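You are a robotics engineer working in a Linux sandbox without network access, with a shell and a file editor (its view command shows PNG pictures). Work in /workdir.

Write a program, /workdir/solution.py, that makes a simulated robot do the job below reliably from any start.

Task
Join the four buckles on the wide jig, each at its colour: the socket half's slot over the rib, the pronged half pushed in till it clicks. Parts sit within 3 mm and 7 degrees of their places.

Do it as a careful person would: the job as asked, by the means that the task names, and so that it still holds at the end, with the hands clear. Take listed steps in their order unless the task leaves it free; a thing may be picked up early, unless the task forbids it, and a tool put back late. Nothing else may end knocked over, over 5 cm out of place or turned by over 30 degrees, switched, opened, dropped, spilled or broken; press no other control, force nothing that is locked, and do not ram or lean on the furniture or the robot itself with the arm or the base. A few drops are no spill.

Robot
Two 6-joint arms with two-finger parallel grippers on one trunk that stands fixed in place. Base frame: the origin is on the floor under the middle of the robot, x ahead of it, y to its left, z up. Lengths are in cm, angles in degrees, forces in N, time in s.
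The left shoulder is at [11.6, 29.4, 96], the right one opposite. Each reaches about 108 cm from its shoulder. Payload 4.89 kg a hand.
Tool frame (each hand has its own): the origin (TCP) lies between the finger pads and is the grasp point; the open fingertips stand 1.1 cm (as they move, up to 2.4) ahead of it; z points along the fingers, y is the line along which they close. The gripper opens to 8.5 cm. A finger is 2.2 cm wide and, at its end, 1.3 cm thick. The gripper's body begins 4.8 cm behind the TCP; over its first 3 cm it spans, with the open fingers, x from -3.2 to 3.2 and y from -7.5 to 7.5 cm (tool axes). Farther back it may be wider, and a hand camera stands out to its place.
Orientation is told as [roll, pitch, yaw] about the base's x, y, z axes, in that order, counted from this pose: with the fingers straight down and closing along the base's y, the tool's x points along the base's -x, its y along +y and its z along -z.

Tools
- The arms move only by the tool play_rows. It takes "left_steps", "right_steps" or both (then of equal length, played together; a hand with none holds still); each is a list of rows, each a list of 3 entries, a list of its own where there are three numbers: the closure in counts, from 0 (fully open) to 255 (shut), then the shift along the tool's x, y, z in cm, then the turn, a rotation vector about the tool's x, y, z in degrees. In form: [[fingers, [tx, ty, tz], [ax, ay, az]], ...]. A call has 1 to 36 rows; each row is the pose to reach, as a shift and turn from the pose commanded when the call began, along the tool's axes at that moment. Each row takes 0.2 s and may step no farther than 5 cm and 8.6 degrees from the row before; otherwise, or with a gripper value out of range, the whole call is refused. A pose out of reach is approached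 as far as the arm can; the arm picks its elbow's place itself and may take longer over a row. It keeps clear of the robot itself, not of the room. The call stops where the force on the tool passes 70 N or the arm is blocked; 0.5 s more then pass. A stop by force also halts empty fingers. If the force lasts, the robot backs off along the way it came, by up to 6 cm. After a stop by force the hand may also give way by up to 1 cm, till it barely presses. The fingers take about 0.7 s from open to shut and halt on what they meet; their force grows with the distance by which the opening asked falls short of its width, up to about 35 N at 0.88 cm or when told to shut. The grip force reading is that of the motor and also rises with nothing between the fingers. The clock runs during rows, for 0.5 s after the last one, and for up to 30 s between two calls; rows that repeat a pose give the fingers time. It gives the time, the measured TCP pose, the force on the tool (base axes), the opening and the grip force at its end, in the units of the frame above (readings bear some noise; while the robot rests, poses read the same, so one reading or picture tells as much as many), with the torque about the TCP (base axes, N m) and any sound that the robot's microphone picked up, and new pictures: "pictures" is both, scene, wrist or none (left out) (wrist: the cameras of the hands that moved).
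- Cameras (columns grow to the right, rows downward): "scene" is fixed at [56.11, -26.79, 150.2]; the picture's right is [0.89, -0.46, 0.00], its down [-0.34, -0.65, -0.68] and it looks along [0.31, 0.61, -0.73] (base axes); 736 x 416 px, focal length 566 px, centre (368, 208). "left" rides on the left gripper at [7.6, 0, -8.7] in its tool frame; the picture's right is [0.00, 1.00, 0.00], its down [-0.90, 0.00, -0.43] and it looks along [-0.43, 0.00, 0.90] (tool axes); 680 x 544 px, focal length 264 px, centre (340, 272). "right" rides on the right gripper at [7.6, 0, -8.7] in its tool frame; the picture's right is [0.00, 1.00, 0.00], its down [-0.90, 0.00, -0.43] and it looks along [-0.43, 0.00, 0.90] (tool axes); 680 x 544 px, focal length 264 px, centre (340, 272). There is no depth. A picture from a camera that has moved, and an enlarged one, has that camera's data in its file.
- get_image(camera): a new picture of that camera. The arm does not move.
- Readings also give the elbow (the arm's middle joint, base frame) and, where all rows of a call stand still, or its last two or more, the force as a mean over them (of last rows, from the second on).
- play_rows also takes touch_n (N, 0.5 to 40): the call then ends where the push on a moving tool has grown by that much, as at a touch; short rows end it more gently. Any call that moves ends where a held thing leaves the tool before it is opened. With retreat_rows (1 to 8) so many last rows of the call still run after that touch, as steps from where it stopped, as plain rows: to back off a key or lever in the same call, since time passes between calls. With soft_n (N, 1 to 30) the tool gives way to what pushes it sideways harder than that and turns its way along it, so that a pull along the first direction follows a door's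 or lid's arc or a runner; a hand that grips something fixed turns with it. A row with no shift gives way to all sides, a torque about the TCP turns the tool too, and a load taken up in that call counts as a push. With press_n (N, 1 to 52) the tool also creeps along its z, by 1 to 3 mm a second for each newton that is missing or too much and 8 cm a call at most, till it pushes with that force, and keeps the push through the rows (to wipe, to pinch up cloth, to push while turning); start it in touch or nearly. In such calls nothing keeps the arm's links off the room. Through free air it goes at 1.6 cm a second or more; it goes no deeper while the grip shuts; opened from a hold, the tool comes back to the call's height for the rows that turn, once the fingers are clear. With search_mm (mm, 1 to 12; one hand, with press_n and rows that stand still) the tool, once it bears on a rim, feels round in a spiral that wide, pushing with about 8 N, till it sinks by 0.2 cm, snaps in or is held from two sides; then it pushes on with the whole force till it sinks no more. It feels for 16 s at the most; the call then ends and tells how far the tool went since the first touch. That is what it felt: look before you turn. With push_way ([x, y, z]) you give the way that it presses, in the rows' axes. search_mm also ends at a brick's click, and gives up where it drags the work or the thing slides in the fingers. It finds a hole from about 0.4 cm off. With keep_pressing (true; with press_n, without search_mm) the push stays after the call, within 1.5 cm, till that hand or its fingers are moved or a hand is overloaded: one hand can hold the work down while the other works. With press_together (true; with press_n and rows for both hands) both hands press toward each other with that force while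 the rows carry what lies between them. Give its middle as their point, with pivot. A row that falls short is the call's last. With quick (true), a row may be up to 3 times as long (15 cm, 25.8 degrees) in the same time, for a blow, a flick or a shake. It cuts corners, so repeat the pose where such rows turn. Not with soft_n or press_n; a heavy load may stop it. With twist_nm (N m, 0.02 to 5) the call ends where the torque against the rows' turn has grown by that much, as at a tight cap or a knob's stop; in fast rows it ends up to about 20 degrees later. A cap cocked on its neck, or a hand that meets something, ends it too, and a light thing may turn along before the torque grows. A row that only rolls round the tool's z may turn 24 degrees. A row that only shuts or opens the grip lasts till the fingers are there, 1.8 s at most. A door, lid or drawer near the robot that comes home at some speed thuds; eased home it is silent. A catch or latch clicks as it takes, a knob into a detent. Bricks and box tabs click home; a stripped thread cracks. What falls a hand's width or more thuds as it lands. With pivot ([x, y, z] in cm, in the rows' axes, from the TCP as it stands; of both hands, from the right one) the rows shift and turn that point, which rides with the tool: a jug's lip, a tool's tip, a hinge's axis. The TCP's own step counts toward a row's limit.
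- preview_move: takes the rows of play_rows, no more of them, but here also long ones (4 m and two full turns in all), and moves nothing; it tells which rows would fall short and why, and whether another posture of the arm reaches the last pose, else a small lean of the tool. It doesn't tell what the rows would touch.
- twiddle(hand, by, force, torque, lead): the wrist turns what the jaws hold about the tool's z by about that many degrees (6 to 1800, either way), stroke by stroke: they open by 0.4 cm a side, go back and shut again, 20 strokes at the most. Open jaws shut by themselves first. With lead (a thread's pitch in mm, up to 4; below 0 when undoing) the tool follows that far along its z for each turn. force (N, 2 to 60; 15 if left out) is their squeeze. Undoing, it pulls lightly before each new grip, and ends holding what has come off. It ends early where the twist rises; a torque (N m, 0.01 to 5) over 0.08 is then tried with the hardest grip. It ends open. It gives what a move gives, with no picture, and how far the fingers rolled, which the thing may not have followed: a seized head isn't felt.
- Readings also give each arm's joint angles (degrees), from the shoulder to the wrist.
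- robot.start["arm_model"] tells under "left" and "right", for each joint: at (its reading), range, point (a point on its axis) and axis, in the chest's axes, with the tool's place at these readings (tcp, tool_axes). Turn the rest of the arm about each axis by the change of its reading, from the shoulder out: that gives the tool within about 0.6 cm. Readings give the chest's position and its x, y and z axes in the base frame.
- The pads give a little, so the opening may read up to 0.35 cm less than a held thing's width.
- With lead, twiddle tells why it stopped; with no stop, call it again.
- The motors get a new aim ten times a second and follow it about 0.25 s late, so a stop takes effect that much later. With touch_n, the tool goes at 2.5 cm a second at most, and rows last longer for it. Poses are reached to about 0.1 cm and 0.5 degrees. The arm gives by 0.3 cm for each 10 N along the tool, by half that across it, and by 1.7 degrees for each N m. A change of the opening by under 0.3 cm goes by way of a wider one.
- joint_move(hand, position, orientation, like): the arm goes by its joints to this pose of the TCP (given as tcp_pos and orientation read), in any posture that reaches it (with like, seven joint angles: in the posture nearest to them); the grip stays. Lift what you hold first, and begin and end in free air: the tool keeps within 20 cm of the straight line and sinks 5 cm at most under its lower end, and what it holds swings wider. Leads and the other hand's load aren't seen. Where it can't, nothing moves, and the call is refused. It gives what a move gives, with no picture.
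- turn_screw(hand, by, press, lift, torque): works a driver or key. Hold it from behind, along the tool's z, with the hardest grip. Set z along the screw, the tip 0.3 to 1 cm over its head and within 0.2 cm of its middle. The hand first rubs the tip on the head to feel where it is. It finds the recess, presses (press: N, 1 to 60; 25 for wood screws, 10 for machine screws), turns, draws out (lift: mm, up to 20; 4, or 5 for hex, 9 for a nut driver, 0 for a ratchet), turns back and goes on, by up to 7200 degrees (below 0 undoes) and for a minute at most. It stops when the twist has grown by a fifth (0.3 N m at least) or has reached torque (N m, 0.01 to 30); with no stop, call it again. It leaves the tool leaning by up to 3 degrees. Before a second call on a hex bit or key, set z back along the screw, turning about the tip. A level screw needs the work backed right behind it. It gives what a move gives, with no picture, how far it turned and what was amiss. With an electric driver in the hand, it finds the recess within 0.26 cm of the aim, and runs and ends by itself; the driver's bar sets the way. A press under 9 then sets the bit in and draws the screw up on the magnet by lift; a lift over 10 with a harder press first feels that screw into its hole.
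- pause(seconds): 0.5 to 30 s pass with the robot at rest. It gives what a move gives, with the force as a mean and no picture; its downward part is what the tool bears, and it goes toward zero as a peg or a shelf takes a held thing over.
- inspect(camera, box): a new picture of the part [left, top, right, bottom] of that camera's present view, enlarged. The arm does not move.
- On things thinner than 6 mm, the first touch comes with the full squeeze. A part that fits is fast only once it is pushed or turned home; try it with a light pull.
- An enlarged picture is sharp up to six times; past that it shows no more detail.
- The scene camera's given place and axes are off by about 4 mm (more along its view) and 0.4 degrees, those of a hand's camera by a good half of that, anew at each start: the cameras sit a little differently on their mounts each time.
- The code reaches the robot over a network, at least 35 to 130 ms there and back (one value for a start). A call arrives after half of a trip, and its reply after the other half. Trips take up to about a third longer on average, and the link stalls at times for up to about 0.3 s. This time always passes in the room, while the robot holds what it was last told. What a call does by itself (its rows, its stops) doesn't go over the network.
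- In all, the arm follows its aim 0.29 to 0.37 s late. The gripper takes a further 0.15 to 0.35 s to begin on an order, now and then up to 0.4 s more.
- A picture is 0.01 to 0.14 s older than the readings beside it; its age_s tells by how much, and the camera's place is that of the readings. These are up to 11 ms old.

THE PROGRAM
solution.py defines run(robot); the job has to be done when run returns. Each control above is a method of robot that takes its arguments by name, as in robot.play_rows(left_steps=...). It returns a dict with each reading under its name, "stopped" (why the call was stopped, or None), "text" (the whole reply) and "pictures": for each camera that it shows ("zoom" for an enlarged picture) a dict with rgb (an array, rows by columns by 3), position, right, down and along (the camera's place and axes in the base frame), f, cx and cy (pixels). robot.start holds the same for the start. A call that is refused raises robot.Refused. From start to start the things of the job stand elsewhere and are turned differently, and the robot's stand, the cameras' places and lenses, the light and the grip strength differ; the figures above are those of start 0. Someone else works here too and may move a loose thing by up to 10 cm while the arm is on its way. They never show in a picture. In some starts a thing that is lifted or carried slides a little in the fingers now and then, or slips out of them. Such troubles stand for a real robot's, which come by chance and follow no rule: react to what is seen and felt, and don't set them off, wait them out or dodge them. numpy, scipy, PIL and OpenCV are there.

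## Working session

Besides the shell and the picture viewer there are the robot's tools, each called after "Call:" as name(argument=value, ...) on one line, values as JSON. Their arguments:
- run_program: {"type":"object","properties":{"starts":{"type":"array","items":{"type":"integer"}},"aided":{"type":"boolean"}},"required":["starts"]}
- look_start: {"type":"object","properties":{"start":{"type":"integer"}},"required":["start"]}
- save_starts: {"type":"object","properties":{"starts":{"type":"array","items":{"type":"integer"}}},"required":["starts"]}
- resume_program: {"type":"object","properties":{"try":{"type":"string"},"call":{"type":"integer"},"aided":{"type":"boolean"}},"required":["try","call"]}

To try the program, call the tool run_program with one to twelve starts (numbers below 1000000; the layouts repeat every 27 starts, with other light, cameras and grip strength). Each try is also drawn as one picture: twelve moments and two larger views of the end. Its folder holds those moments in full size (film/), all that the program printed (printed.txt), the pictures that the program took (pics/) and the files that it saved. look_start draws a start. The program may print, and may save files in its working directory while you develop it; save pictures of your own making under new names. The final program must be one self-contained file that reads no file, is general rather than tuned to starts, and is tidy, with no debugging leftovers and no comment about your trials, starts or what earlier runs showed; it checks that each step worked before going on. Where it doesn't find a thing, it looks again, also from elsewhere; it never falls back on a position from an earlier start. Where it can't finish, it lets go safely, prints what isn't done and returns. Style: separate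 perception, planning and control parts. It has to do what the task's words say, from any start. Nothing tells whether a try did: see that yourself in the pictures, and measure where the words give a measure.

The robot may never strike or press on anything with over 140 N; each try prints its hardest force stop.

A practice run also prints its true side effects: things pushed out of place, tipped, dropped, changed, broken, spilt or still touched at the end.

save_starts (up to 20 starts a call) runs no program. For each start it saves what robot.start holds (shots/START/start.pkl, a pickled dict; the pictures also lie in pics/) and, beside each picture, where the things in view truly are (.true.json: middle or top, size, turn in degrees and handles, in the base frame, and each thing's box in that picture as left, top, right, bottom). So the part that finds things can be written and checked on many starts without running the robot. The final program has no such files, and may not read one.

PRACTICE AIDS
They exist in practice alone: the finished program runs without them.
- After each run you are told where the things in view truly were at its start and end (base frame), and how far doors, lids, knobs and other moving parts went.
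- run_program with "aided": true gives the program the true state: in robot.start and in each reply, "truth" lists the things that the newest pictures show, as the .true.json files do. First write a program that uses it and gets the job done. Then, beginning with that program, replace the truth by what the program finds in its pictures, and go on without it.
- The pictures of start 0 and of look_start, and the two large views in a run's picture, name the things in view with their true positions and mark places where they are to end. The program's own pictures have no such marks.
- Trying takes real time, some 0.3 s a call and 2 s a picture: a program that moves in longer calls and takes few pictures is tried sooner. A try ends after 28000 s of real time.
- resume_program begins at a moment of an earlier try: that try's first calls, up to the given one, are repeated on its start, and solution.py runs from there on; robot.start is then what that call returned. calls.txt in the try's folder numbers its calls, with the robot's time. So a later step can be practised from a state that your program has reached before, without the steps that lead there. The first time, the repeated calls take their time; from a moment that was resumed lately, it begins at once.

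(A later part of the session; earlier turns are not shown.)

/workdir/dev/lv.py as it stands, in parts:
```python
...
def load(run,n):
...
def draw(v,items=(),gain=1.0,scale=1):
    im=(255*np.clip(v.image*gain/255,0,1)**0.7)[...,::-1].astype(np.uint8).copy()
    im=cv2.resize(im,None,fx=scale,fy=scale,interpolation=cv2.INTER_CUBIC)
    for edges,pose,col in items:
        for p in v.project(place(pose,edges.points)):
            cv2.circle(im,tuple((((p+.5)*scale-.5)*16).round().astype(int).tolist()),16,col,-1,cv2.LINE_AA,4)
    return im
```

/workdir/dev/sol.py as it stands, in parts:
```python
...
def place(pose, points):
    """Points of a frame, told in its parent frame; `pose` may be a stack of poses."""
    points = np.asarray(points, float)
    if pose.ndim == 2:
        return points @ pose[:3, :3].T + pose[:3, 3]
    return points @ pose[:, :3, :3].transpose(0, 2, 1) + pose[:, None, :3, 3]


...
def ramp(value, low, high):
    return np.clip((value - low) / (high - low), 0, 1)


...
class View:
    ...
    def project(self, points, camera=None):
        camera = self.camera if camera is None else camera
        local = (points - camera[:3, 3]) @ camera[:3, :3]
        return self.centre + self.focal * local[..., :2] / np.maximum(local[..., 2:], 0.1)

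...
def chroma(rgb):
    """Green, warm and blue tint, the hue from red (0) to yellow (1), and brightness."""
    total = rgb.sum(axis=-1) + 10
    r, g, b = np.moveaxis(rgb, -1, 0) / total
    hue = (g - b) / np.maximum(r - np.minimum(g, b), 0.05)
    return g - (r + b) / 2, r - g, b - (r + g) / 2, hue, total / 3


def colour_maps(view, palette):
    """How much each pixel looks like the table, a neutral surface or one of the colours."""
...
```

```bash
cd /workdir; cat src/d_control.py; cat dev/debug.py dev/lv.py dev/t5.py dev/t8.py
```

```text
# ======================================================================================
# Control
# ======================================================================================

ROWS_PER_CALL = 20
SQUEEZE = 1.2
ATTEMPTS = 6
ROUNDS = 3
OVERVIEWS = (((-18, 0, 0), 38, [(0, 4), (0, 12), (20, 12)]),
             ((-15, 0, 0), 34, [(-60, 0), (-40, 0), (-25, 10)]),
             ((-15, 0, 0), 34, [(60, 0), (40, 0), (25, 10)]))
CALIBRATION_VIEWS = (((-3, 0, 1), 22, [(0, 5), (0, 15)]),
                     ((-4, -7, 1), 19, [(-80, 0), (-60, 0), (-60, 10), (-45, 10)]),
                     ((-4, 7, 1), 19, [(80, 0), (60, 0), (60, 10), (45, 10)]),
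                     ((-3, 0, 1), 22, [(180, -30), (150, -30), (130, -25), (-150, -30)]))
CLOSE_TURNS = [(facing, tilt) for tilt in (0, 15, -25, 30) for facing in (0, 45, -45, 90, -90, 135)]


class Trouble(Exception):
    """A step did not go as planned."""


class Arm:
    """One arm, with its gripper and its camera."""

    def __init__(self, robot, hand):
        self.robot, self.hand = robot, hand
        self.read(robot.start)
        self.asked = self.opening
        self.mount = np.eye(4)
        self.first_view = View(robot.start["pictures"][hand], self.pose, self.opening)
        self.camera = inverse(self.pose) @ self.first_view.given

    def read(self, reply):
        self.pose = (shift(*reply[f"{self.hand}_tcp_pos"])
                     @ turn(*reply[f"{self.hand}_orientation"]) @ FINGERS_DOWN)
        self.opening = reply[f"{self.hand}_opening"]
        self.force = np.array(reply[f"{self.hand}_ft_force"])
        self.stopped = reply.get("stopped")
        self.heard = str(reply.get("heard", ""))

    def play(self, poses, **options):
        """Pass through these poses; tells whether nothing stopped the arm."""
        counts = int(np.interp(self.asked, [0, 2.5, 4.55, 6.53, 8.52], [255, 180, 120, 60, 0]))
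        for first in range(0, len(poses), ROWS_PER_CALL):
            rows = [[counts, place(inverse(self.pose), pose[:3, 3]).tolist(),
                     rotation_between(self.pose, pose).tolist()]
                    for pose in poses[first:first + ROWS_PER_CALL]]
            self.read(self.robot.play_rows(**{f"{self.hand}_steps": rows}, pictures="none", **options))
            if self.stopped:
                return False
        return True

    def move(self, goal, step=4.0, **options):
        return self.play([*glide(self.hand, self.pose, goal, step), goal], **options)

    def settle(self, goal):
        """Make up for what the joints fall short of a pose."""
        for _ in range(4):
            distance, angle = gap_between(self.pose, goal)
            if (distance < 0.06 and angle < 0.5) or not self.move(goal, 1.0):
                return

    def set_opening(self, opening):
        self.asked = opening
        self.play([self.pose] * 3)

    def look(self, points=None):
        """A picture; if points are given, enlarged as far as they stay in it."""
        if points is None:
            picture = self.robot.get_image(camera=self.hand)["pictures"][self.hand]
        else:
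            pixels, size = self.first_view.project(points, self.pose @ self.camera), self.first_view.size
            reach = size / 2 * np.clip((np.ptp(pixels, axis=0) / size).max(), 1 / 6, 1)
            middle = np.clip((pixels.min(axis=0) + pixels.max(axis=0)) / 2, reach, size - reach)
            box = np.hstack([middle - reach, middle + reach]).round().astype(int).tolist()
            picture = self.robot.inspect(camera=self.hand, box=box)["pictures"]["zoom"]
        return View(picture, self.pose, self.opening, self.mount)


def search_jig(robot, arms):
    """Rough pose of the jig: from the first pictures, else with the arms out of the way."""
    def views():
        yield View(robot.start["pictures"]["scene"])
        yield from (arm.first_view for arm in arms)
        for arm in arms:
            arm.move(drawn_in(arm.hand, arm.pose))
        yield View(robot.get_image(camera="scene")["pictures"]["scene"])
        for facing, arm in product((0, -40, 40), arms):
            arm.move(shift(*arm.pose[:3, 3]) @ tool_turn(facing, 35))
            yield arm.look()

    for view in views():
        jig = spot_jig(view)
        if jig is not None:
            return jig
    raise Trouble("the jig is not in sight")


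class Job:
    """Joins the buckles with the arm that stands nearer to the jig."""

    def __init__(self, robot):
        self.robot = robot
        self.halves = [Half(colour, kind) for kind in ("socket", "pronged") for colour in LANE]
        self.sockets = {half.colour: half for half in self.halves if half.kind == "socket"}
        self.arm = self.space = self.planner = self.jig = self.palette = None
        self.held = None

    # ---- getting about ---------------------------------------------------------------

    def height(self, pose):
        return pose[2, 3] - self.jig[2, 3]

    def travel(self, goal, step=4.0):
        way = self.space.route(self.arm.pose, goal)
        if way is None:
            raise Trouble("there is no free way for the arm")
        for waypoint in way:
            if not self.arm.move(waypoint, step):
                raise Trouble(f"the arm was stopped: {self.arm.stopped}")

    def rise(self):
        """Lift the fingers clear of everything on the table."""
        tips = place(self.arm.pose, finger_points(FULLY_OPEN / 2, 0.0))
        missing = self.jig[2, 3] + PLATE_TOP + TRAVEL_HEIGHT - tips[:, 2].min()
        if missing > 0.8:
            self.arm.move(above(self.arm.pose, missing), 2.0)

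    def visit(self, target, distance, turns):
        """Bring the camera to a viewpoint; tells whether the arm could take one."""
        pose = self.space.viewpoint(target, distance, turns)
        if pose is None or self.space.route(self.arm.pose, pose) is None:
            return False
        self.arm.asked = FULLY_OPEN
        self.travel(pose)
        return True

    # ---- finding things --------------------------------------------------------------

    def prepare(self):
        arms = [Arm(self.robot, hand) for hand in ARM_SIDE]
        self.jig = search_jig(self.robot, arms)
        self.arm, idle = sorted(arms, key=lambda arm: np.linalg.norm(ARM_BASE[arm.hand] - self.jig[:3, 3]))
        idle.move(drawn_in(idle.hand, idle.pose))
        self.space = Workspace(self.arm.hand, self.jig)
        overview = self.overlook_jig()
        self.palette = learn_palette(overview, self.jig)
        self.space = Workspace(self.arm.hand, self.jig, map_table(overview, self.jig, self.palette))
        views = [overview] + [self.arm.look() for viewpoint in CALIBRATION_VIEWS if self.visit(*viewpoint)]
        fit, self.arm.mount = calibrate(views, self.jig)
        if fit.support < 0.7:
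            raise Trouble("the jig does not look as it should")
        self.jig = self.space.jig = fit.pose
        self.planner = Planner(self.space, self.halves)

    def overlook_jig(self):
        for viewpoint in OVERVIEWS:
            if self.visit(*viewpoint):
                view = self.arm.look()
                rough = spot_jig(view)
                fit = None if rough is None else fit_jig(view, rough)
                if fit is not None and fit.support > 0.5:
                    self.jig = fit.pose
                    return view
        raise Trouble("the jig cannot be made out from above")

    def survey(self):
        """Find all loose halves; for those not seen, look again from elsewhere."""
        table = self.space.table
        extent = (table.front, PLATE[1] + 2, table.right, table.left)
        middle = (table.right + table.left) / 2
        wanted = [half for half in self.halves if not half.done]
        for viewpoint in OVERVIEWS:
            if wanted and self.visit(*viewpoint):
                views = [self.arm.look(place(self.jig, raised(rectangle(*extent[:2], *side), 0)))
                         for side in ((table.right, middle + 5), (middle - 5, table.left))]
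                locate(views, self.palette, wanted, self.halves, self.jig, extent)
                wanted = [half for half in wanted if half.pose is None]

    def examine(self, half):
        """Look closely at a loose half; tells whether it lies where it was thought to."""
        before = half.pose
        view = self.arm.look(half.corners(before, 2.0))
        x, y, _ = place(inverse(self.jig) @ before, half.middle)
        locate([view], self.palette, [half], self.halves, self.jig, widened((x, x, y, y), 2.5))
        if half.pose is None:
            raise Trouble("it is no longer where it was seen")
        distance, angle = gap_between(before, half.pose)
        return distance < 0.3 and angle < 4

    def home_of(self, half):
        if half.kind == "socket":
            return half.home(self.jig)
        return self.sockets[half.colour].pose @ shift(half.mouth)

    def check_fitted(self, half, view):
        """Note where a fitted half is seen, and whether that is its place."""
        fit = fit_fitted(view, half, self.home_of(half))
        distance, angle = gap_between(fit.pose, self.home_of(half))
        half.pose = fit.pose
        half.done = fit.support > 0.55 and distance < 0.2 and angle < 5

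    # ---- handling --------------------------------------------------------------------

    def approach(self, half):
        """Bring the open hand over a half, and return the plan for it."""
        for _ in range(4):
            plan = self.planner.plan(half)
            if plan is None:
                middle = place(inverse(self.jig) @ half.pose, half.middle)
                if self.visit(middle, 20, CLOSE_TURNS) and not self.examine(half):
                    continue
                raise Trouble("there is no way to grasp it")
            self.arm.asked = plan.grasp.width + APPROACH_PLAY
            self.travel(above(half.pose @ plan.grasp.tool, TRAVEL_HEIGHT))
            if self.examine(half):
                return plan
        raise Trouble("it does not lie still")

    def pick(self, half, grasp):
        tool = half.pose @ grasp.tool
        for waypoint in (above(tool, 1.5), tool):
            if not self.arm.move(waypoint, 0.5, touch_n=3):
                raise Trouble("the fingers met something on their way down")
        self.grip(half, grasp)

    def grip(self, half, grasp):
        tool = half.pose @ grasp.tool
        self.arm.settle(tool)
        self.arm.set_opening(grasp.width - SQUEEZE)
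        x, _, z = place(inverse(tool), self.arm.pose[:3, 3])
        self.held = shift(-x, 0, -z) @ inverse(grasp.tool)
        self.check_grip(grasp)

    def check_grip(self, grasp):
        if not -0.45 < self.arm.opening - grasp.width < 0.25:
            self.held = None
            raise Trouble("it is not between the fingers")

    def holding_at(self, pose):
        """The tool pose that puts the held half at this pose."""
        return pose @ inverse(self.held)

    def held_pose(self):
        return self.arm.pose @ self.held

    def carry(self, grasp, goals):
        lifted = above(self.arm.pose, max(1.0, CARRY_HEIGHT - self.height(self.held_pose())))
        self.arm.move(lifted, 1.5)
        self.check_grip(grasp)
        for goal in goals:
            self.travel(self.holding_at(above(goal, CARRY_HEIGHT - self.height(goal))), 3.0)
            self.check_grip(grasp)

    def measure_hold(self, half, grasp):
        """See how the half sits in the fingers now."""
        self.check_grip(grasp)
        fit = fit_held(self.arm.look(half.corners(self.held_pose(), 1.0)), half, self.held_pose())
        if fit.support > 0.55:
            self.held = inverse(self.arm.pose) @ fit.pose

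    def lower(self, goal, touch):
        """Lower the held half till it bears on something; returns its height over the goal."""
        self.arm.move(self.holding_at(above(goal, -0.45)), 0.1, touch_n=touch)
        return self.held_pose()[2, 3] - goal[2, 3]

    def release(self, grasp):
        self.arm.set_opening(grasp.width + RELEASE_PLAY)
        self.held = None
        self.rise()

    def lay_down(self, half, grasp, goal):
        self.carry(grasp, [goal])
        self.measure_hold(half, grasp)
        self.arm.settle(self.holding_at(above(goal, 0.8)))
        self.lower(goal, 3)
        half.pose = goal
        self.release(grasp)

    def seat(self, half, grasp):
        """Set a socket half's slot over its rib."""
        home = self.home_of(half)
        self.carry(grasp, [home @ shift(-6.5), home])
        for nudge in ((0, 0), (0, 0), (0.1, 0.1), (-0.1, -0.1), (0.1, -0.1), (-0.1, 0.1)):
            self.measure_hold(half, grasp)
            goal = home @ shift(*nudge)
            self.arm.settle(self.holding_at(above(goal, RIB_TOP - PLATE_TOP + 0.3)))
            if self.lower(goal, 12) < 0.4:
                return
            self.carry(grasp, [home])
        self.lay_down(half, grasp, home @ shift(-5))
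        raise Trouble("its slot does not go over the rib")

    def push_home(self, half, grasp):
        """Slide a pronged half along the plate into its socket till it clicks."""
        home = self.home_of(half)
        start = home @ entry(half)
        self.carry(grasp, [start])
        self.measure_hold(half, grasp)
        self.arm.settle(self.holding_at(above(start, 0.6)))
        level = self.lower(start, 3)
        for lift in (0, 0, 0.1):
            if self.slide_in(above(home, level + lift)):
                return
            self.arm.move(self.holding_at(above(start, level)), 0.3, touch_n=15)
            self.grip_afresh(half, grasp, start)
            level = 0.0
            self.arm.settle(self.holding_at(start))
        raise Trouble("it does not click in")

    def grip_afresh(self, half, grasp, pose):
        """Let a half that stands at this pose come to lie flat, and take it again."""
        self.arm.set_opening(grasp.width + RELEASE_PLAY)
        half.pose = pose
        self.grip(half, grasp)
        self.measure_hold(half, grasp)

    def slide_in(self, home):
        if not self.arm.move(self.holding_at(home @ shift(-0.6)), 0.2, touch_n=8):
            return False
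        for depth in (0.15, 0.3, 0.45):
            free = self.arm.move(self.holding_at(home @ shift(depth)), 0.1, touch_n=14)
            if "snap" in self.arm.heard:
                return True
            if not free or np.linalg.norm(self.arm.force) > 16:
                break
        return False

    def fit(self, half):
        """Take one half to its home, by way of a free spot if one grasp cannot do it."""
        for _ in range(3):
            plan = self.approach(half)
            self.pick(half, plan.grasp)
            if not plan.final:
                self.lay_down(half, plan.grasp, plan.goal)
                continue
            (self.seat if half.kind == "socket" else self.push_home)(half, plan.grasp)
            self.release(plan.grasp)
            self.check_fitted(half, self.arm.look(half.corners(self.home_of(half), 1.5)))
            break
        if not half.done:
            raise Trouble("it is not seen in its place")

    def let_go(self):
        """Set down whatever is held where the hand is, and lift the hand clear."""
        if self.held is not None and self.arm.opening > self.arm.asked + SQUEEZE / 2:
            self.arm.move(above(self.arm.pose, -self.height(self.held_pose())), 0.2, touch_n=3)
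        self.held = None
        self.arm.set_opening(min(FULLY_OPEN, self.arm.opening + RELEASE_PLAY))
        self.rise()

    # ---- the whole job ---------------------------------------------------------------

    def fit_with_retries(self, half):
        for _ in range(ATTEMPTS):
            if half.pose is None:
                return
            try:
                return self.fit(half)
            except Trouble as trouble:
                print(f"{half.name}: {trouble}")
                self.let_go()
                self.survey()

    def inspect_buckles(self):
        if self.visit((-3, 0, 1), 22, [(0, 0), (0, 10), (0, 20)]):
            for colour in LANE:
                pair = [half for half in self.halves if half.colour == colour and half.done]
                if pair:
                    view = self.arm.look(np.vstack([half.corners(half.pose, 1.0) for half in pair]))
                    for half in pair:
                        self.check_fitted(half, view)

    def work(self):
        self.prepare()
        for _ in range(ROUNDS):
            self.survey()
            for half in self.halves:
                if not half.done and (half.kind == "socket" or self.sockets[half.colour].done):
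                    self.fit_with_retries(half)
            self.inspect_buckles()
            if all(half.done for half in self.halves):
                return


def run(robot):
    job = Job(robot)
    try:
        job.work()
    except (Trouble, robot.Refused) as trouble:
        print(f"Stopping: {trouble}")
        if job.arm is not None:
            job.let_go()
    missing = [half.name for half in job.halves if not half.done]
    print("Not fitted: " + ", ".join(missing) if missing else "All four buckles are joined.")


# ---- development logging (not part of the final program) ----
import pickle as _pk, time as _tm, sys as _sys
_J=[None]; _N=[0]
def _r(a,n=2): return np.round(np.asarray(a,float),n).tolist()
def _p6(P): return f"{_r(P[:3,3])} {_r(Rotation.from_matrix(P[:3,:3]).as_euler('xyz',degrees=True),1)}"
def _jp(P): return None if P is None else _p6(inverse(_J[0].jig)@P)
def _wrap(cls,name,after=None,before=None):
    f=getattr(cls,name)
    def g(self,*a,**k):
        b=before(self,*a,**k) if before else None
        r=f(self,*a,**k)
        if after: after(self,r,b,*a,**k)
        return r
    setattr(cls,name,g)
_wrap(Job,'__init__',lambda s,r,b,*a: _J.__setitem__(0,s))
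def _read(s,r,b,reply):
    s.time=reply['time']
    if s.stopped or s.heard: print(f"     t={s.time} stop={'TOUCH' if 'as much as was asked' in str(s.stopped) else s.stopped} heard={s.heard} F={_r(s.force,1)}")
_wrap(Arm,'read',_read)
def _look(s,v,b,*a):
    _N[0]+=1; j=_J[0]
    d=dict(v.__dict__); d['image']=v.image.astype(np.uint8); d.pop('clear')
    _pk.dump(dict(view=d,jig=j.jig,palette=None if j.palette is None else tuple(j.palette),mount=s.mount,held=j.held,who=_sys._getframe(2).f_code.co_name,
        halves=[(h.colour,h.kind,h.pose,h.done) for h in j.halves]),open(f'v{_N[0]:03d}.pkl','wb'))
_wrap(Arm,'look',_look)
_wrap(Job,'prepare',lambda s,r,b: print('JIG',_p6(s.jig),'mount',_p6(s.arm.mount),'table',_r(s.space.table[:3]),s.palette,'views',_N[0]))
_wrap(Job,'survey',lambda s,r,b: [print('  survey',h.name,_jp(h.pose)) for h in s.halves if not h.done])
def _desc(g):
    f=yaw_of(g.tool@FINGERS_DOWN); t=np.degrees(np.arcsin((turn(yaw=-f)@g.tool)[0,2]))
    return f"{f:.0f}/{t:.0f}/c{g.cost:.1f}"
_wrap(Job,'approach',lambda s,p,b,h: print(f't={s.arm.time} ==',h.name,_desc(p.grasp),'final' if p.final else _jp(p.goal)))
_wrap(Job,'examine',lambda s,r,b,h: print(f'   examine v{_N[0]}',h.name,_jp(h.pose),'moved',_p6(inverse(b)@h.pose)),lambda s,h:h.pose)
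_wrap(Job,'pick',lambda s,r,b,h,g: print('   picked op',s.arm.opening,'off',_r((s.held@g.tool)[:3,3])))
_wrap(Job,'lower',lambda s,r,b,goal,t: print(f'   lower {r:.2f} from',b,'to',_p6(inverse(goal)@s.held_pose()),'F',_r(s.arm.force@s.jig[:3,:3],1)),lambda s,goal,t:_p6(inverse(goal)@s.held_pose()))
_wrap(Job,'slide_in',lambda s,r,b,home: print('   slide',r,_p6(inverse(home)@s.held_pose()),'F',_r(s.arm.force@s.jig[:3,:3],1)))
_wrap(Job,'check_fitted',lambda s,r,b,h,v: print(f'   check v{_N[0]}',h.name,h.done,_p6(inverse(s.home_of(h))@h.pose),'sup',_r(_F[0].support),_r(_F[0].seen)))
_F=[None]
def _fw(name,after):
    f=globals()[name]
    def g(*a,**k):
        r=f(*a,**k); after(r,*a); return r
    globals()[name]=g
_fw('fit_fitted',lambda r,*a:_F.__setitem__(0,r))
_fw('fit_held',lambda r,v,h,e: print(f'   held v{_N[0]}',_p6(inverse(e)@r.pose),'sup',_r(r.support),_r(r.seen)))
_fw('calibrate',lambda r,*a: print('calib',_r(r[0].support),_r(r[0].seen),len(a[0])))
_M=[]
_fw('fit_level',lambda r,m,j: _M.append((m.half.name,'L',round(m.score,2),round(float(r.support*r.seen),2))))
_fw('fit_leaning',lambda r,m,j: _M.append((m.half.name,'T',round(m.score,2),round(float(r.support*r.seen),2))))
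def _loc(r,views,pal,wanted,*a):
    for h in wanted:
        m=sorted([x[1:] for x in _M if x[0]==h.name],key=lambda x:-x[1]-x[2])
        if not m or sum(m[0][1:])<1.65 or m[0][0]=='T': print(f'      sight v{_N[0]}',h.name,m[:4])
    _M.clear()
_fw('locate',_loc)
_run=run
def run(robot):
    t=_tm.time(); c=_tm.process_time(); _run(robot); print('real',round(_tm.time()-t),'cpu',round(_tm.process_time()-c),'robot',_J[0].arm.time,'pictures',_N[0])
import pickle,glob
from sol import *
def load(run,n):
    run=glob.glob(f'/workdir/runs/{run:03d}_*')[0] if isinstance(run,int) else run
    d=pickle.load(open(f'{run}/v{n:03d}.pkl','rb'))
    v=View.__new__(View); v.__dict__.update(d['view']); v.image=v.image.astype(np.float32); v.remount(d['mount'])
    d['v']=v
    if d['palette'] is not None: d['palette']=Palette(*d['palette'])
    H={}
    for c,k,p,done in d['halves']:
        h=Half(c,k); h.pose=p; h.done=done; H[c,k]=h
    d['H']=H
    return d
def p6(P): return f"{np.round(P[:3,3],2)} {np.round(Rotation.from_matrix(P[:3,:3]).as_euler('xyz',degrees=True),1)}"
def draw(v,items=(),gain=1.0,scale=1):
    im=(255*np.clip(v.image*gain/255,0,1)**0.7)[...,::-1].astype(np.uint8).copy()
    im=cv2.resize(im,None,fx=scale,fy=scale,interpolation=cv2.INTER_CUBIC)
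    for edges,pose,col in items:
        for p in v.project(place(pose,edges.points)):
            cv2.circle(im,tuple((((p+.5)*scale-.5)*16).round().astype(int).tolist()),16,col,-1,cv2.LINE_AA,4)
    return im
import pickle,time,sys
from sol import *
L=pickle.load(open('layouts.pkl','rb'))
def desc(g):
    f=yaw_of(g.tool@FINGERS_DOWN); t=np.degrees(np.arcsin((turn(yaw=-f)@g.tool)[0,2]))
    return f"{f:.0f}/{t:.0f}/c{g.cost:.1f}"
for i,l in L.items():
    jig=l['jig']; hand=min(ARM_BASE,key=lambda h:np.linalg.norm(ARM_BASE[h]-jig[:3,3]))
    bare=inside((-35,7,-37,30),TABLE_GRID)
    sp=Workspace(hand,jig,Table(-35,-38,30,bare))
    H=[Half(c,k) for k in('socket','pronged') for c in LANE]
    for h in H: h.pose=l['parts'][h.colour,h.kind]
    pl=Planner(sp,H); out=[]; t=time.time()
    cur=jig@shift(-19,0,28)@tool_turn(0,4)
    for h in H:
        s=h.colour[:3]+h.kind[0]+':'
        for k in range(2):
            p=pl.plan(h)
            if p is None: s+='NONE'; break
            s+=desc(p.grasp)
            a=above(h.pose@p.grasp.tool,4); r1=sp.route(cur,a)
            goal=p.goal@entry(h) if p.final and h.kind!='socket' else p.goal
            cur=above(goal@p.grasp.tool,2)
            r2=sp.route(above(h.pose@p.grasp.tool,2.6),cur)
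            s+=''.join('!' if r is None else '^'*(len(r)>1) for r in (r1,r2))
            h.pose=p.goal
            if p.final: break
            s+='>'+str(place(inverse(jig)@p.goal,h.middle)[:2].round())+str(round(yaw_of(inverse(jig)@p.goal)))+'>'
        out.append(s)
    print(i,hand[0],*out,round(time.time()-t,1))
from lv import *
import time
d=load(9,6); vs=[d['v'],load(9,7)['v']]; H=list(d['H'].values())
t=time.time(); locate(vs,d['palette'],H,H,d['jig'],(-35,4.8,-38,30)); print(time.time()-t)
for h in H: print(h.name,p6(inverse(d['jig'])@h.pose))
```

```bash
cd /workdir; grep -n -i "sight\|JIG\|survey black" runs/011_start4/printed.txt | head -40; cd dev; cat > t10.py <<'E'
from lv import *
ims=[]
for n in (6,7):
    d=load('/workdir/runs/011_start4',n); v=d['v']
    m=colour_maps(v,d['palette'])
    a=draw(v)
    b=np.dstack([m['blue'],m['table'],m['neutral']])*255
    ims.append(np.hstack([a,b.astype(np.uint8)]))
cv2.imwrite('/workdir/pics/t10.png',np.vstack(ims))
E
python3 t10.py
```

```text
2:JIG [94.24, -41.09, 73.93] [0.0, 0.0, -45.1] mount [0.12, 0.06, 0.35] [0.0, 0.2, 0.0] table [-35.0, -38.0, 30.0] Palette(white=array([0.97797066, 1.0186836 , 1.0033458 ], dtype=float32), green=np.float32(0.076260954), orange_hue=0.15607987344264984) views 5
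3:      sight v7 black pronged half [('L', 0.62, 0.45), ('L', 0.59, 0.46), ('L', 0.6, 0.37), ('L', 0.61, 0.34)]
4:      sight v9 black pronged half [('T', 0.62, 0.43), ('L', 0.62, 0.31)]
5:      sight v11 black pronged half [('T', 0.54, 0.38), ('L', 0.54, 0.34)]
8:  survey black socket half [-11.9, -21.11, 0.0] [0.0, 0.0, -21.2]
12:  survey black pronged half None
72:      sight v38 black pronged half []
73:      sight v40 black pronged half [('T', 0.61, 0.4), ('L', 0.61, 0.29)]
74:      sight v42 black pronged half [('T', 0.58, 0.64), ('T', 0.59, 0.47), ('L', 0.58, 0.47), ('L', 0.59, 0.43)]
75:  survey black pronged half None
83:      sight v48 black pronged half []
84:      sight v50 black pronged half [('T', 0.61, 0.39), ('L', 0.61, 0.33)]
85:      sight v52 black pronged half [('T', 0.58, 0.61), ('T', 0.59, 0.51), ('L', 0.59, 0.49), ('L', 0.58, 0.45)]
86:  survey black pronged half None
```

View /workdir/pics/t10.png

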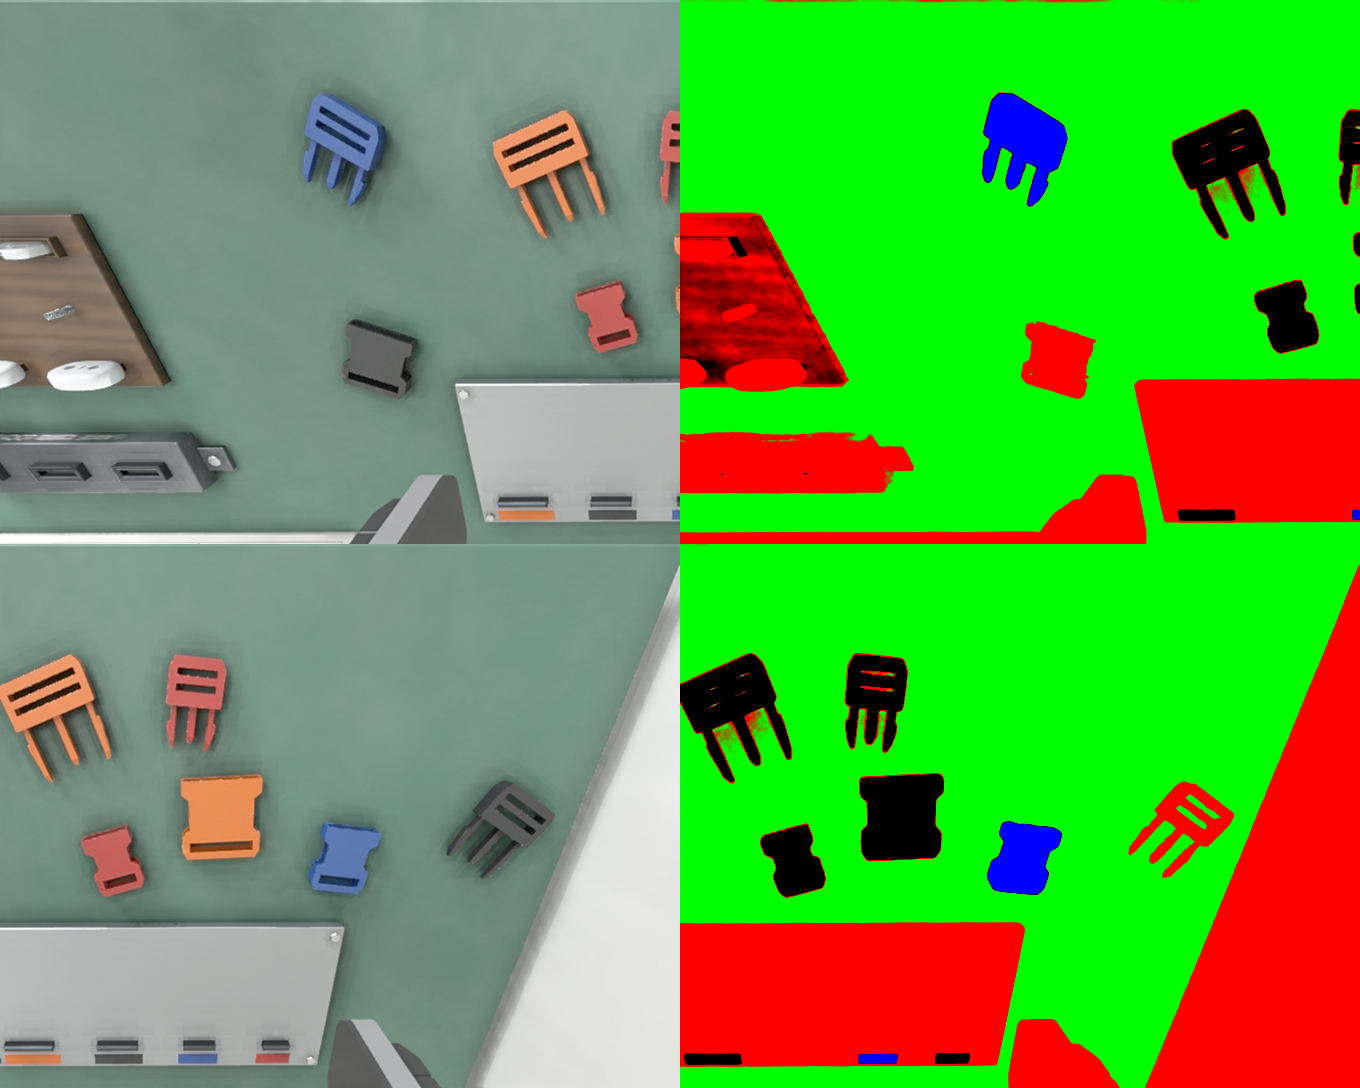

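```bash
cd /workdir; ls runs; ls runs/011_start4 | head -20; ls runs/011_start4 | wc -l; cat runs/011_start3/printed.txt | cut -c1-190 | sed -n 1,140p
```

```text
002_start1
004_start8
005_start8
006_start14
007_start14
008_start14
009_start14
010_start0
010_start15
010_start19
010_start9
011_start1
011_start10
011_start11
011_start13
011_start2
011_start20
011_start21
011_start25
011_start3
011_start4
011_start6
011_start7
calls.txt
film
film.png
pics
printed.txt
solution.py
v001.pkl
v002.pkl
v003.pkl
v004.pkl
v005.pkl
v006.pkl
v007.pkl
v008.pkl
v009.pkl
v010.pkl
v011.pkl
v012.pkl
v013.pkl
v014.pkl
62
calib 1.0 0.86 5
JIG [95.56, 27.41, 73.92] [0.0, 0.0, -0.0] mount [-0.02, 0.28, -0.07] [0.1, -0.1, 0.0] table [-35.0, -38.0, 30.0] Palette(white=array([0.95202845, 1.0120996 , 1.0358719 ], dtype=float32), gr
      sight v7 red pronged half [('L', 0.77, 0.87), ('L', 0.62, 0.44), ('L', 0.61, 0.44), ('L', 0.61, 0.43)]
  survey red socket half [-16.73, -5.38, 0.0] [0.0, 0.0, -0.5]
  survey blue socket half [-16.28, 20.97, 0.0] [0.0, 0.0, 33.3]
  survey black socket half [-3.24, -23.3, 0.0] [0.0, 0.0, -9.4]
  survey orange socket half [-14.08, 7.04, 0.0] [0.0, 0.0, 7.2]
  survey red pronged half [-25.02, 5.87, 0.0] [0.0, 0.0, -6.1]
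  survey blue pronged half [-18.61, -18.79, 0.0] [0.0, 0.0, -29.0]
  survey black pronged half [-28.92, 13.66, 0.0] [0.0, 0.0, 10.5]
  survey orange pronged half [-29.59, -3.05, 0.0] [0.0, 0.0, -4.8]
      sight v8 red socket half []
red socket half: it is no longer where it was seen
  survey red socket half [-22.76, -11.28, 0.0] [0.0, 0.0, -5.7]
  survey blue socket half [-16.26, 20.95, 0.0] [0.0, 0.0, 33.2]
  survey black socket half [-3.25, -23.31, 0.0] [0.0, 0.0, -9.4]
  survey orange socket half [-14.07, 7.02, 0.0] [0.0, 0.0, 7.2]
  survey red pronged half [-25.01, 5.85, 0.0] [0.0, 0.0, -6.1]
  survey blue pronged half [-18.61, -18.8, 0.0] [0.0, 0.0, -29.0]
  survey black pronged half [-28.9, 13.64, 0.0] [0.0, 0.0, 10.4]
  survey orange pronged half [-29.59, -3.06, 0.0] [0.0, 0.0, -4.9]
   examine v11 red socket half [-22.73, -11.23, 0.0] [0.0, 0.0, -5.8] moved [0.02, 0.05, 0.0] [0.0, 0.0, -0.2]
t=55.8 == red socket half 0/0/c0.4 final
   picked op 3.39 off [0.01, 0.0, 0.03]
   held v12 [-0.02, -0.04, 0.02] [0.0, -0.0, -0.3] sup 0.99 0.87
   lower 0.03 from [-0.0, 0.02, 1.3] [0.0, -0.1, 0.1] to [0.04, -0.0, 0.03] [0.1, -0.2, 0.1] F [-3.3, -0.3, 8.8]
   check v13 red socket half True [0.05, 0.02, 0.0] [0.0, 0.0, 0.0] sup 1.0 1.0
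   examine v14 blue socket half [-16.29, 20.99, 0.0] [0.0, 0.0, 33.3] moved [-0.01, 0.04, 0.0] [0.0, 0.0, 0.0]
t=85.0 == blue socket half -90/-30/c2.2 final
   picked op 4.67 off [0.0, 0.0, 0.06]
   held v15 [-0.03, -0.05, 0.03] [-0.6, 0.0, 0.0] sup 1.0 0.74
   lower 0.05 from [0.01, 0.02, 1.37] [0.1, 0.3, -0.2] to [0.03, 0.04, 0.05] [-0.2, -0.2, 0.3] F [-2.3, 2.0, 9.5]
   check v16 blue socket half True [0.02, -0.0, 0.0] [0.0, 0.0, 0.4] sup 1.0 1.0
   examine v17 black socket half [-3.2, -23.24, 0.0] [0.0, 0.0, -9.4] moved [0.04, 0.08, 0.0] [0.0, 0.0, -0.0]
t=116.2 == black socket half 0/15/c0.7 final
   picked op 4.67 off [0.0, 0.0, 0.04]
   held v18 [0.0, -0.04, 0.03] [-0.2, -0.4, 0.2] sup 0.98 0.89
   lower 0.03 from [0.01, 0.03, 1.33] [-0.3, 0.1, 0.2] to [0.0, -0.03, 0.03] [-0.1, -0.3, 0.2] F [1.7, -0.8, 7.2]
   check v19 black socket half True [-0.05, -0.02, 0.0] [0.0, 0.0, 0.1] sup 0.99 1.0
   examine v20 orange socket half [-14.04, 7.05, 0.0] [0.0, 0.0, 7.2] moved [0.04, 0.03, 0.0] [0.0, 0.0, 0.0]
t=140.2 == orange socket half 0/10/c0.6 final
   picked op 5.41 off [-0.06, 0.0, -0.04]
     t=153.5 stop=stopped in row 8 (left hand): the held thing left the tool; the commanded pose is now the measured one heard= F=[0.4, -0.5, -0.1]
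orange socket half: the arm was stopped: stopped in row 8 (left hand): the held thing left the tool; the commanded pose is now the measured one
      sight v22 orange socket half [('L', 0.85, 0.67), ('L', 0.8, 0.51), ('L', 0.73, 0.49), ('L', 0.74, 0.45)]
  survey orange socket half [-11.24, 1.52, 0.0] [0.0, 0.0, 7.0]
  survey red pronged half [-25.03, 5.86, 0.0] [0.0, 0.0, -6.1]
  survey blue pronged half [-18.63, -18.8, 0.0] [0.0, 0.0, -29.1]
  survey black pronged half [-28.93, 13.66, 0.0] [0.0, 0.0, 10.5]
  survey orange pronged half [-29.61, -3.05, 0.0] [0.0, 0.0, -4.9]
      sight v23 orange socket half [('T', 0.78, 1.0), ('L', 0.78, 0.66), ('T', 0.74, 0.66), ('T', 0.75, 0.58)]
   examine v23 orange socket half [-11.5, 1.43, 1.04] [-1.3, -11.8, 6.7] moved [-0.27, -0.06, 1.04] [-1.3, -11.8, -0.4]
      sight v24 orange socket half [('T', 0.82, 0.99), ('T', 0.78, 0.75), ('T', 0.75, 0.58), ('T', 0.75, 0.57)]
   examine v24 orange socket half [-11.51, 1.42, 1.06] [-1.5, -11.8, 6.6] moved [-0.0, -0.01, 0.01] [-0.1, 0.0, -0.0]
t=171.7 == orange socket half 0/10/c0.6 final
   picked op 5.4 off [-0.01, 0.0, -0.03]
orange socket half: it is not between the fingers
  survey orange socket half [-8.01, -7.84, 1.0] [0.0, 0.0, 4.2]
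  survey red pronged half [-25.02, 5.86, 0.0] [0.0, 0.0, -6.1]
  survey blue pronged half [-18.63, -18.82, 0.0] [0.0, 0.0, -29.1]
  survey black pronged half [-28.91, 13.65, 0.0] [0.0, 0.0, 10.5]
  survey orange pronged half [-29.6, -3.05, 0.0] [0.0, 0.0, -4.9]
   examine v27 orange socket half [-7.94, -7.76, 1.0] [0.0, 0.0, 4.4] moved [0.08, 0.07, 0.0] [0.0, 0.0, 0.2]
t=203.0 == orange socket half 0/10/c0.6 final
   picked op 5.42 off [0.0, 0.0, 0.04]
   held v28 [-0.01, -0.05, 0.06] [-0.2, -0.1, 0.2] sup 0.98 0.91
   lower 0.07 from [-0.02, -0.01, 1.27] [0.1, 0.1, -0.3] to [0.03, 0.0, 0.07] [0.1, -0.1, 0.1] F [-1.6, 1.1, 8.4]
   check v29 orange socket half True [0.02, -0.02, 0.0] [0.0, 0.0, 0.2] sup 0.99 1.0
   examine v30 red pronged half [-24.97, 5.86, 0.0] [0.0, 0.0, -6.0] moved [0.04, 0.01, 0.0] [0.0, 0.0, 0.1]
t=227.7 == red pronged half 0/-10/c0.2 final
   picked op 3.42 off [-0.01, 0.0, -0.03]
   held v31 [-0.01, -0.03, 0.02] [-0.1, -0.1, 0.1] sup 1.0 0.87
     t=244.5 stop=TOUCH heard= F=[-0.1, 0.6, -0.8]
   lower 0.04 from [0.0, 0.01, 0.63] [-0.0, 0.1, -0.2] to [-0.02, -0.01, 0.04] [-0.0, 0.1, 0.3] F [-0.1, 0.6, -0.8]
     t=250.4 stop=None heard=snap F=[-3.8, -0.8, 2.4]
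   slide True [0.06, 0.02, -0.01] [-0.0, 0.2, 0.1] F [-3.8, -0.8, 2.4]
   check v32 red pronged half True [-0.01, 0.01, 0.0] [0.0, 0.0, 0.1] sup 1.0 1.0
   examine v33 blue pronged half [-18.56, -18.73, 0.0] [0.0, 0.0, -29.0] moved [0.02, 0.11, 0.0] [0.0, 0.0, 0.1]
t=256.6 == blue pronged half 0/-10/c0.2 final
   picked op 3.86 off [0.01, 0.0, 0.03]
   held v34 [-0.05, -0.04, 0.03] [-0.1, -0.2, 0.1] sup 1.0 0.89
     t=275.2 stop=TOUCH heard= F=[0.2, 0.0, -0.1]
   lower 0.03 from [0.0, -0.06, 0.59] [-0.1, 0.0, -0.1] to [0.02, -0.01, 0.03] [-0.1, 0.0, -0.1] F [0.2, 0.0, -0.1]
     t=281.3 stop=None heard=snap F=[-6.6, -0.4, 3.0]
   slide True [0.05, 0.01, -0.01] [-0.2, 0.1, -0.3] F [-6.6, -0.4, 3.0]
   check v35 blue pronged half True [0.05, 0.0, 0.0] [0.0, 0.0, -0.3] sup 1.0 1.0
   examine v36 black pronged half [-28.84, 13.66, 0.0] [0.0, 0.0, 10.4] moved [0.07, -0.01, 0.0] [0.0, 0.0, -0.1]
t=287.5 == black pronged half 0/25/c0.9 final
   picked op 4.67 off [-0.02, 0.0, 0.06]
   held v37 [-0.03, -0.04, -0.02] [0.0, -0.5, -0.1] sup 0.98 0.87
     t=302.9 stop=TOUCH heard= F=[-0.3, -0.3, 0.1]
   lower -0.03 from [0.01, 0.05, 0.6] [0.1, -0.1, 0.1] to [-0.09, 0.09, -0.03] [-0.3, 0.1, 0.1] F [-0.3, -0.3, 0.1]
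   slide False [0.36, -0.01, -0.0] [0.0, 0.1, -0.2] F [-5.8, 1.1, 1.1]
   held v38 [-0.14, -0.01, -0.0] [-0.4, -0.1, 0.3] sup 0.99 0.87
     t=330.6 stop=None heard=snap F=[-4.0, 0.2, 0.9]
   slide True [0.15, 0.03, -0.01] [-0.1, 0.1, 0.1] F [-4.0, 0.2, 0.9]
   check v39 black pronged half True [0.14, -0.03, 0.0] [0.0, 0.0, 0.2] sup 0.99 1.0
   examine v40 orange pronged half [-29.55, -3.01, 0.0] [0.0, 0.0, -4.7] moved [0.05, 0.05, 0.0] [0.0, 0.0, 0.2]
t=336.2 == orange pronged half 0/-5/c1.5 final
   picked op 5.39 off [-0.02, 0.0, 0.01]
   held v41 [0.04, -0.01, 0.04] [0.0, 0.1, -0.2] sup 1.0 0.92
     t=353.5 stop=TOUCH heard= F=[-0.2, -0.1, 0.8]
   lower 0.01 from [-0.01, 0.06, 0.59] [-0.1, 0.0, -0.0] to [0.0, -0.05, 0.01] [-0.1, 0.0, -0.0] F [-0.2, -0.1, 0.8]
     t=361.7 stop=None heard=snap F=[-10.2, 1.8, 2.4]
   slide True [0.1, 0.02, 0.05] [0.2, 0.0, -0.1] F [-10.2, 1.8, 2.4]
   check v42 orange pronged half True [0.07, -0.03, 0.0] [0.0, 0.0, -0.0] sup 1.0 1.0
   check v43 red socket half True [0.08, 0.02, 0.0] [0.0, 0.0, 0.1] sup 0.86 1.0
   check v43 red pronged half True [-0.03, 0.0, 0.0] [0.0, 0.0, 0.1] sup 1.0 1.0
   check v44 blue socket half True [0.08, -0.02, 0.0] [0.0, 0.0, 0.1] sup 0.83 1.0
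   check v44 blue pronged half True [-0.03, 0.0, 0.0] [0.0, 0.0, 0.2] sup 1.0 1.0
   check v45 black socket half True [0.08, -0.05, 0.0] [0.0, 0.0, 0.3] sup 0.82 1.0
   check v45 black pronged half True [-0.03, 0.0, 0.0] [0.0, 0.0, -0.1] sup 1.0 1.0
   check v46 orange socket half True [0.08, -0.09, 0.0] [0.0, 0.0, 0.2] sup 0.84 1.0
   check v46 orange pronged half True [-0.03, 0.0, 0.0] [0.0, 0.0, -0.0] sup 0.99 1.0
All four buckles are joined.
real 530 cpu 61 robot 367.0 pictures 46
```

```bash
cd /workdir; cat runs/011_start20/printed.txt | cut -c1-170 | grep -v "survey\|check v4[0-9]" | sed -n 1,140p; grep -h "half: " runs/01[01]*/printed.txt | cut -c1-150
```

```text
calib 0.99 0.85 5
JIG [94.11, -40.99, 73.91] [0.0, 0.0, -44.9] mount [-0.09, -0.05, 0.19] [0.0, 0.2, 0.3] table [-35.0, -38.0, 30.0] Palette(white=array([0.9563469, 1.0398147, 1.0038384], 
   examine v8 red socket half [-13.93, -13.01, 0.0] [0.0, 0.0, -28.8] moved [0.0, 0.0, 0.0] [0.0, 0.0, -0.2]
t=45.9 == red socket half 180/-30/c0.2 final
   picked op 3.41 off [0.04, -0.0, -0.02]
   held v9 [0.03, 0.03, 0.03] [-0.1, 0.5, -0.3] sup 1.0 0.87
   lower 0.00 from [0.0, 0.01, 1.29] [-0.3, 0.1, -0.3] to [0.01, 0.04, 0.0] [-0.0, -0.1, 0.1] F [2.6, -1.1, 6.7]
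   check v10 red socket half True [-0.01, 0.04, 0.0] [0.0, 0.0, -0.1] sup 0.99 1.0
   examine v11 blue socket half [-19.07, 13.48, 0.0] [0.0, 0.0, -25.6] moved [0.09, -0.02, 0.0] [0.0, 0.0, 0.0]
t=72.4 == blue socket half 180/-20/c0.0 final
   picked op 3.87 off [-0.03, -0.0, -0.01]
   held v12 [-0.02, 0.02, 0.03] [0.2, 0.1, 0.2] sup 1.0 0.89
   lower 0.03 from [-0.02, -0.03, 1.29] [0.3, 0.3, 0.4] to [0.02, -0.01, 0.03] [-0.1, -0.0, -0.1] F [-0.8, -0.6, 8.0]
   check v13 blue socket half True [-0.04, -0.02, 0.0] [0.0, 0.0, -0.1] sup 1.0 1.0
   examine v14 black socket half [-6.22, -22.71, 0.0] [0.0, 0.0, -19.3] moved [-0.01, -0.01, 0.0] [0.0, 0.0, 0.1]
t=99.6 == black socket half 180/-20/c0.0 final
   picked op 4.68 off [-0.04, 0.0, -0.0]
black socket half: it is not between the fingers
   examine v17 black socket half [-6.45, -22.99, 0.0] [0.0, 0.0, -38.8] moved [-0.0, 0.01, 0.0] [0.0, 0.0, 0.0]
t=135.2 == black socket half 180/-20/c0.0 final
   picked op 4.68 off [-0.01, 0.0, 0.03]
     t=151.9 stop=stopped in row 4 (right hand): the held thing left the tool; the commanded pose is now the measured one heard= F=[-0.3, 0.0, -0.2]
black socket half: the arm was stopped: stopped in row 4 (right hand): the held thing left the tool; the commanded pose is now the measured one
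   examine v20 black socket half [-6.22, -3.24, 1.0] [0.0, 0.0, -3.1] moved [0.02, 0.04, 0.0] [0.0, 0.0, 0.1]
t=175.2 == black socket half 180/-20/c0.0 final
   picked op 4.68 off [-0.01, 0.0, -0.0]
   held v21 [0.0, 0.04, 0.02] [-0.0, -0.1, 0.2] sup 0.99 0.91
   lower 0.05 from [0.0, 0.0, 1.35] [0.1, 0.1, 0.2] to [-0.04, -0.03, 0.05] [0.1, 0.1, 0.2] F [-1.8, -1.6, 9.1]
   check v22 black socket half True [-0.04, -0.04, 0.0] [0.0, 0.0, 0.2] sup 0.96 1.0
   examine v23 orange socket half [-16.38, 5.75, 0.0] [0.0, 0.0, 30.3] moved [0.05, 0.01, 0.0] [0.0, 0.0, 0.1]
t=201.1 == orange socket half 180/-20/c0.0 final
   picked op 5.38 off [0.03, 0.0, 0.02]
   held v24 [0.03, 0.05, 0.07] [-0.1, -0.1, 0.2] sup 0.99 0.9
   lower 0.05 from [0.0, -0.03, 1.31] [-0.0, -0.2, -0.0] to [-0.02, -0.02, 0.05] [0.2, -0.0, -0.1] F [-0.5, -0.9, 9.3]
   check v25 orange socket half True [-0.06, -0.06, 0.0] [0.0, 0.0, -0.0] sup 0.99 1.0
   examine v26 red pronged half [-28.95, 12.99, 0.0] [0.0, 0.0, -21.7] moved [0.06, 0.06, 0.0] [0.0, 0.0, 0.2]
t=225.9 == red pronged half 180/-20/c0.0 final
   picked op 3.38 off [-0.02, -0.0, -0.02]
   held v27 [0.02, 0.01, 0.03] [0.1, 0.1, 0.1] sup 0.97 0.87
     t=245.5 stop=TOUCH heard= F=[-0.3, -0.8, 1.2]
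   lower 0.05 from [0.02, 0.02, 0.62] [-0.1, 0.2, 0.1] to [-0.05, 0.07, 0.05] [0.0, -0.4, -0.3] F [0.4, -0.8, 1.2]
     t=253.0 stop=None heard=snap F=[-6.6, 4.6, 2.2]
   slide True [0.11, -0.03, -0.02] [-0.1, 0.1, -0.2] F [-7.9, -1.4, 2.2]
   check v28 red pronged half True [0.08, 0.0, 0.0] [0.0, 0.0, 0.1] sup 0.87 1.0
   examine v29 blue pronged half [-26.72, -14.8, 0.0] [0.0, 0.0, -19.2] moved [-0.01, 0.02, 0.0] [0.0, 0.0, 0.0]
t=259.6 == blue pronged half 180/-20/c0.0 final
   picked op 3.89 off [-0.03, -0.0, -0.02]
   held v30 [-0.01, 0.02, -0.06] [0.1, 3.8, 0.0] sup 0.98 0.87
     t=278.0 stop=TOUCH heard= F=[-1.3, 0.6, 1.0]
   lower 0.05 from [-0.02, 0.04, 0.59] [-0.0, -0.3, 0.2] to [0.02, -0.01, 0.05] [0.1, 0.0, -0.2] F [-1.3, -0.5, 1.0]
     t=285.6 stop=None heard=snap F=[-4.1, 4.0, 3.4]
   slide True [0.15, 0.04, 0.0] [-0.0, 0.5, 0.3] F [-5.7, -0.1, 3.4]
   check v31 blue pronged half True [0.09, 0.04, 0.0] [0.0, 0.0, 0.2] sup 0.85 1.0
   examine v32 black pronged half [-19.01, 23.97, 0.0] [0.0, 0.0, -10.7] moved [0.05, 0.06, 0.0] [0.0, 0.0, -0.1]
t=300.0 == black pronged half -90/-35/c2.3 [-17.25, -4.0, 0.0] [0.0, 0.0, 0.0]
   picked op 5.55 off [-0.12, -0.0, 0.04]
   held v33 [-0.08, 0.05, 0.05] [-0.3, 0.1, 0.2] sup 0.95 0.92
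     t=319.2 stop=TOUCH heard= F=[-0.1, -0.4, 0.2]
   lower 0.07 from [-0.01, -0.04, 0.81] [-0.1, 0.3, -0.1] to [0.01, 0.04, 0.07] [0.1, 0.1, 0.2] F [0.2, -0.4, 0.2]
      sight v34 black pronged half [('L', 0.68, 0.9)]
   examine v34 black pronged half [-17.28, -4.02, 0.0] [0.0, 0.0, 0.1] moved [-0.03, -0.02, 0.0] [0.0, 0.0, 0.1]
t=326.9 == black pronged half 0/-20/c0.0 final
   picked op 4.65 off [-0.02, 0.0, -0.05]
   held v35 [-0.01, 0.04, -0.04] [0.2, 0.6, -0.1] sup 0.98 0.89
     t=342.7 stop=TOUCH heard= F=[0.3, 0.2, 1.5]
   lower -0.00 from [-0.0, 0.03, 0.62] [0.2, 0.0, -0.0] to [-0.0, 0.01, -0.0] [-0.2, 0.3, -0.0] F [0.1, 0.4, 1.5]
     t=349.2 stop=None heard=snap F=[-2.0, 1.9, 0.0]
   slide True [0.08, 0.03, -0.01] [0.1, 0.4, -0.1] F [-2.8, -0.1, 0.0]
   check v36 black pronged half True [0.06, -0.01, 0.0] [0.0, 0.0, -0.1] sup 1.0 1.0
   examine v37 orange pronged half [-26.67, -4.64, 0.0] [0.0, 0.0, -0.7] moved [0.01, 0.06, 0.0] [0.0, 0.0, 0.0]
t=354.9 == orange pronged half 0/-20/c0.0 final
   picked op 5.38 off [-0.05, 0.0, 0.04]
   held v38 [0.01, 0.01, 0.01] [0.2, -0.2, 0.0] sup 1.0 0.9
     t=371.6 stop=TOUCH heard= F=[0.5, 0.7, 1.0]
   lower 0.00 from [-0.01, 0.06, 0.61] [-0.0, -0.1, 0.2] to [0.07, 0.01, 0.0] [-0.0, -0.1, 0.2] F [-0.1, 0.8, 1.0]
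     t=378.5 stop=None heard=snap F=[-2.7, 4.9, 0.0]
   slide True [0.02, -0.05, 0.01] [0.0, 0.4, -0.2] F [-5.4, 1.6, 0.0]
   check v39 orange pronged half True [0.07, -0.01, 0.0] [0.0, 0.0, -0.0] sup 1.0 1.0
All four buckles are joined.
real 532 cpu 43 robot 384.1 pictures 43
blue pronged half: the arm was stopped: stopped in row 7 (left hand): the held thing left the tool; the commanded pose is now the measured one
black socket half: it is not between the fingers
black socket half: the arm was stopped: stopped in row 4 (right hand): the held thing left the tool; the commanded pose is now the measured one
red socket half: it is no longer where it was seen
orange socket half: the arm was stopped: stopped in row 8 (left hand): the held thing left the tool; the commanded pose is now the measured one
orange socket half: it is not between the fingers
```

```bash
cd /workdir/dev; cat > t11.py <<'E'
from lv import *
import os
tiles=[]
for run in sorted(glob.glob('/workdir/runs/01[01]_*')):
    d8=load(run,8)
    row=[]
    for kind in ('socket','pronged'):
        h=d8['H']['black',kind]
        if h.pose is None: row+= [np.zeros((130,260,3),np.uint8)]; continue
        best=None
        for n in (6,7):
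            d=load(run,n); v=d['v']; px=v.project(place(h.pose,h.middle))
            m=min(*px,*(v.size-px))
            if best is None or m>best[0]: best=(m,d,px)
        _,d,px=best; v=d['v']
        sm=cv2.GaussianBlur(v.image,(0,0),0.7)/d['palette'].white
        green,warm,blue,hue,br=chroma(sm)
        maps=colour_maps(v,d['palette'])
        lev=np.median(br[maps['table']>0.9])
        def crop(a): return cv2.getRectSubPix(a.astype(np.float32),(130,130),tuple(map(float,px)))
        a=crop(v.image*110/lev)[...,::-1].clip(0,255).astype(np.uint8)
        g=sm[...,1]/np.median(sm[...,1][maps['table']>0.9])
        b=np.dstack([crop(maps['neutral']),crop(ramp(g,0.75,0.55)),crop(maps['neutral'])])*255
        row.append(np.hstack([a,b.astype(np.uint8)]))
    tiles.append(np.hstack(row))
while len(tiles)%2: tiles.append(tiles[0]*0)
cv2.imwrite('/workdir/pics/t11.png',np.vstack([np.hstack(tiles[i:i+2]) for i in range(0,len(tiles),2)]))
E
python3 t11.py
```

```text
(no output)
```

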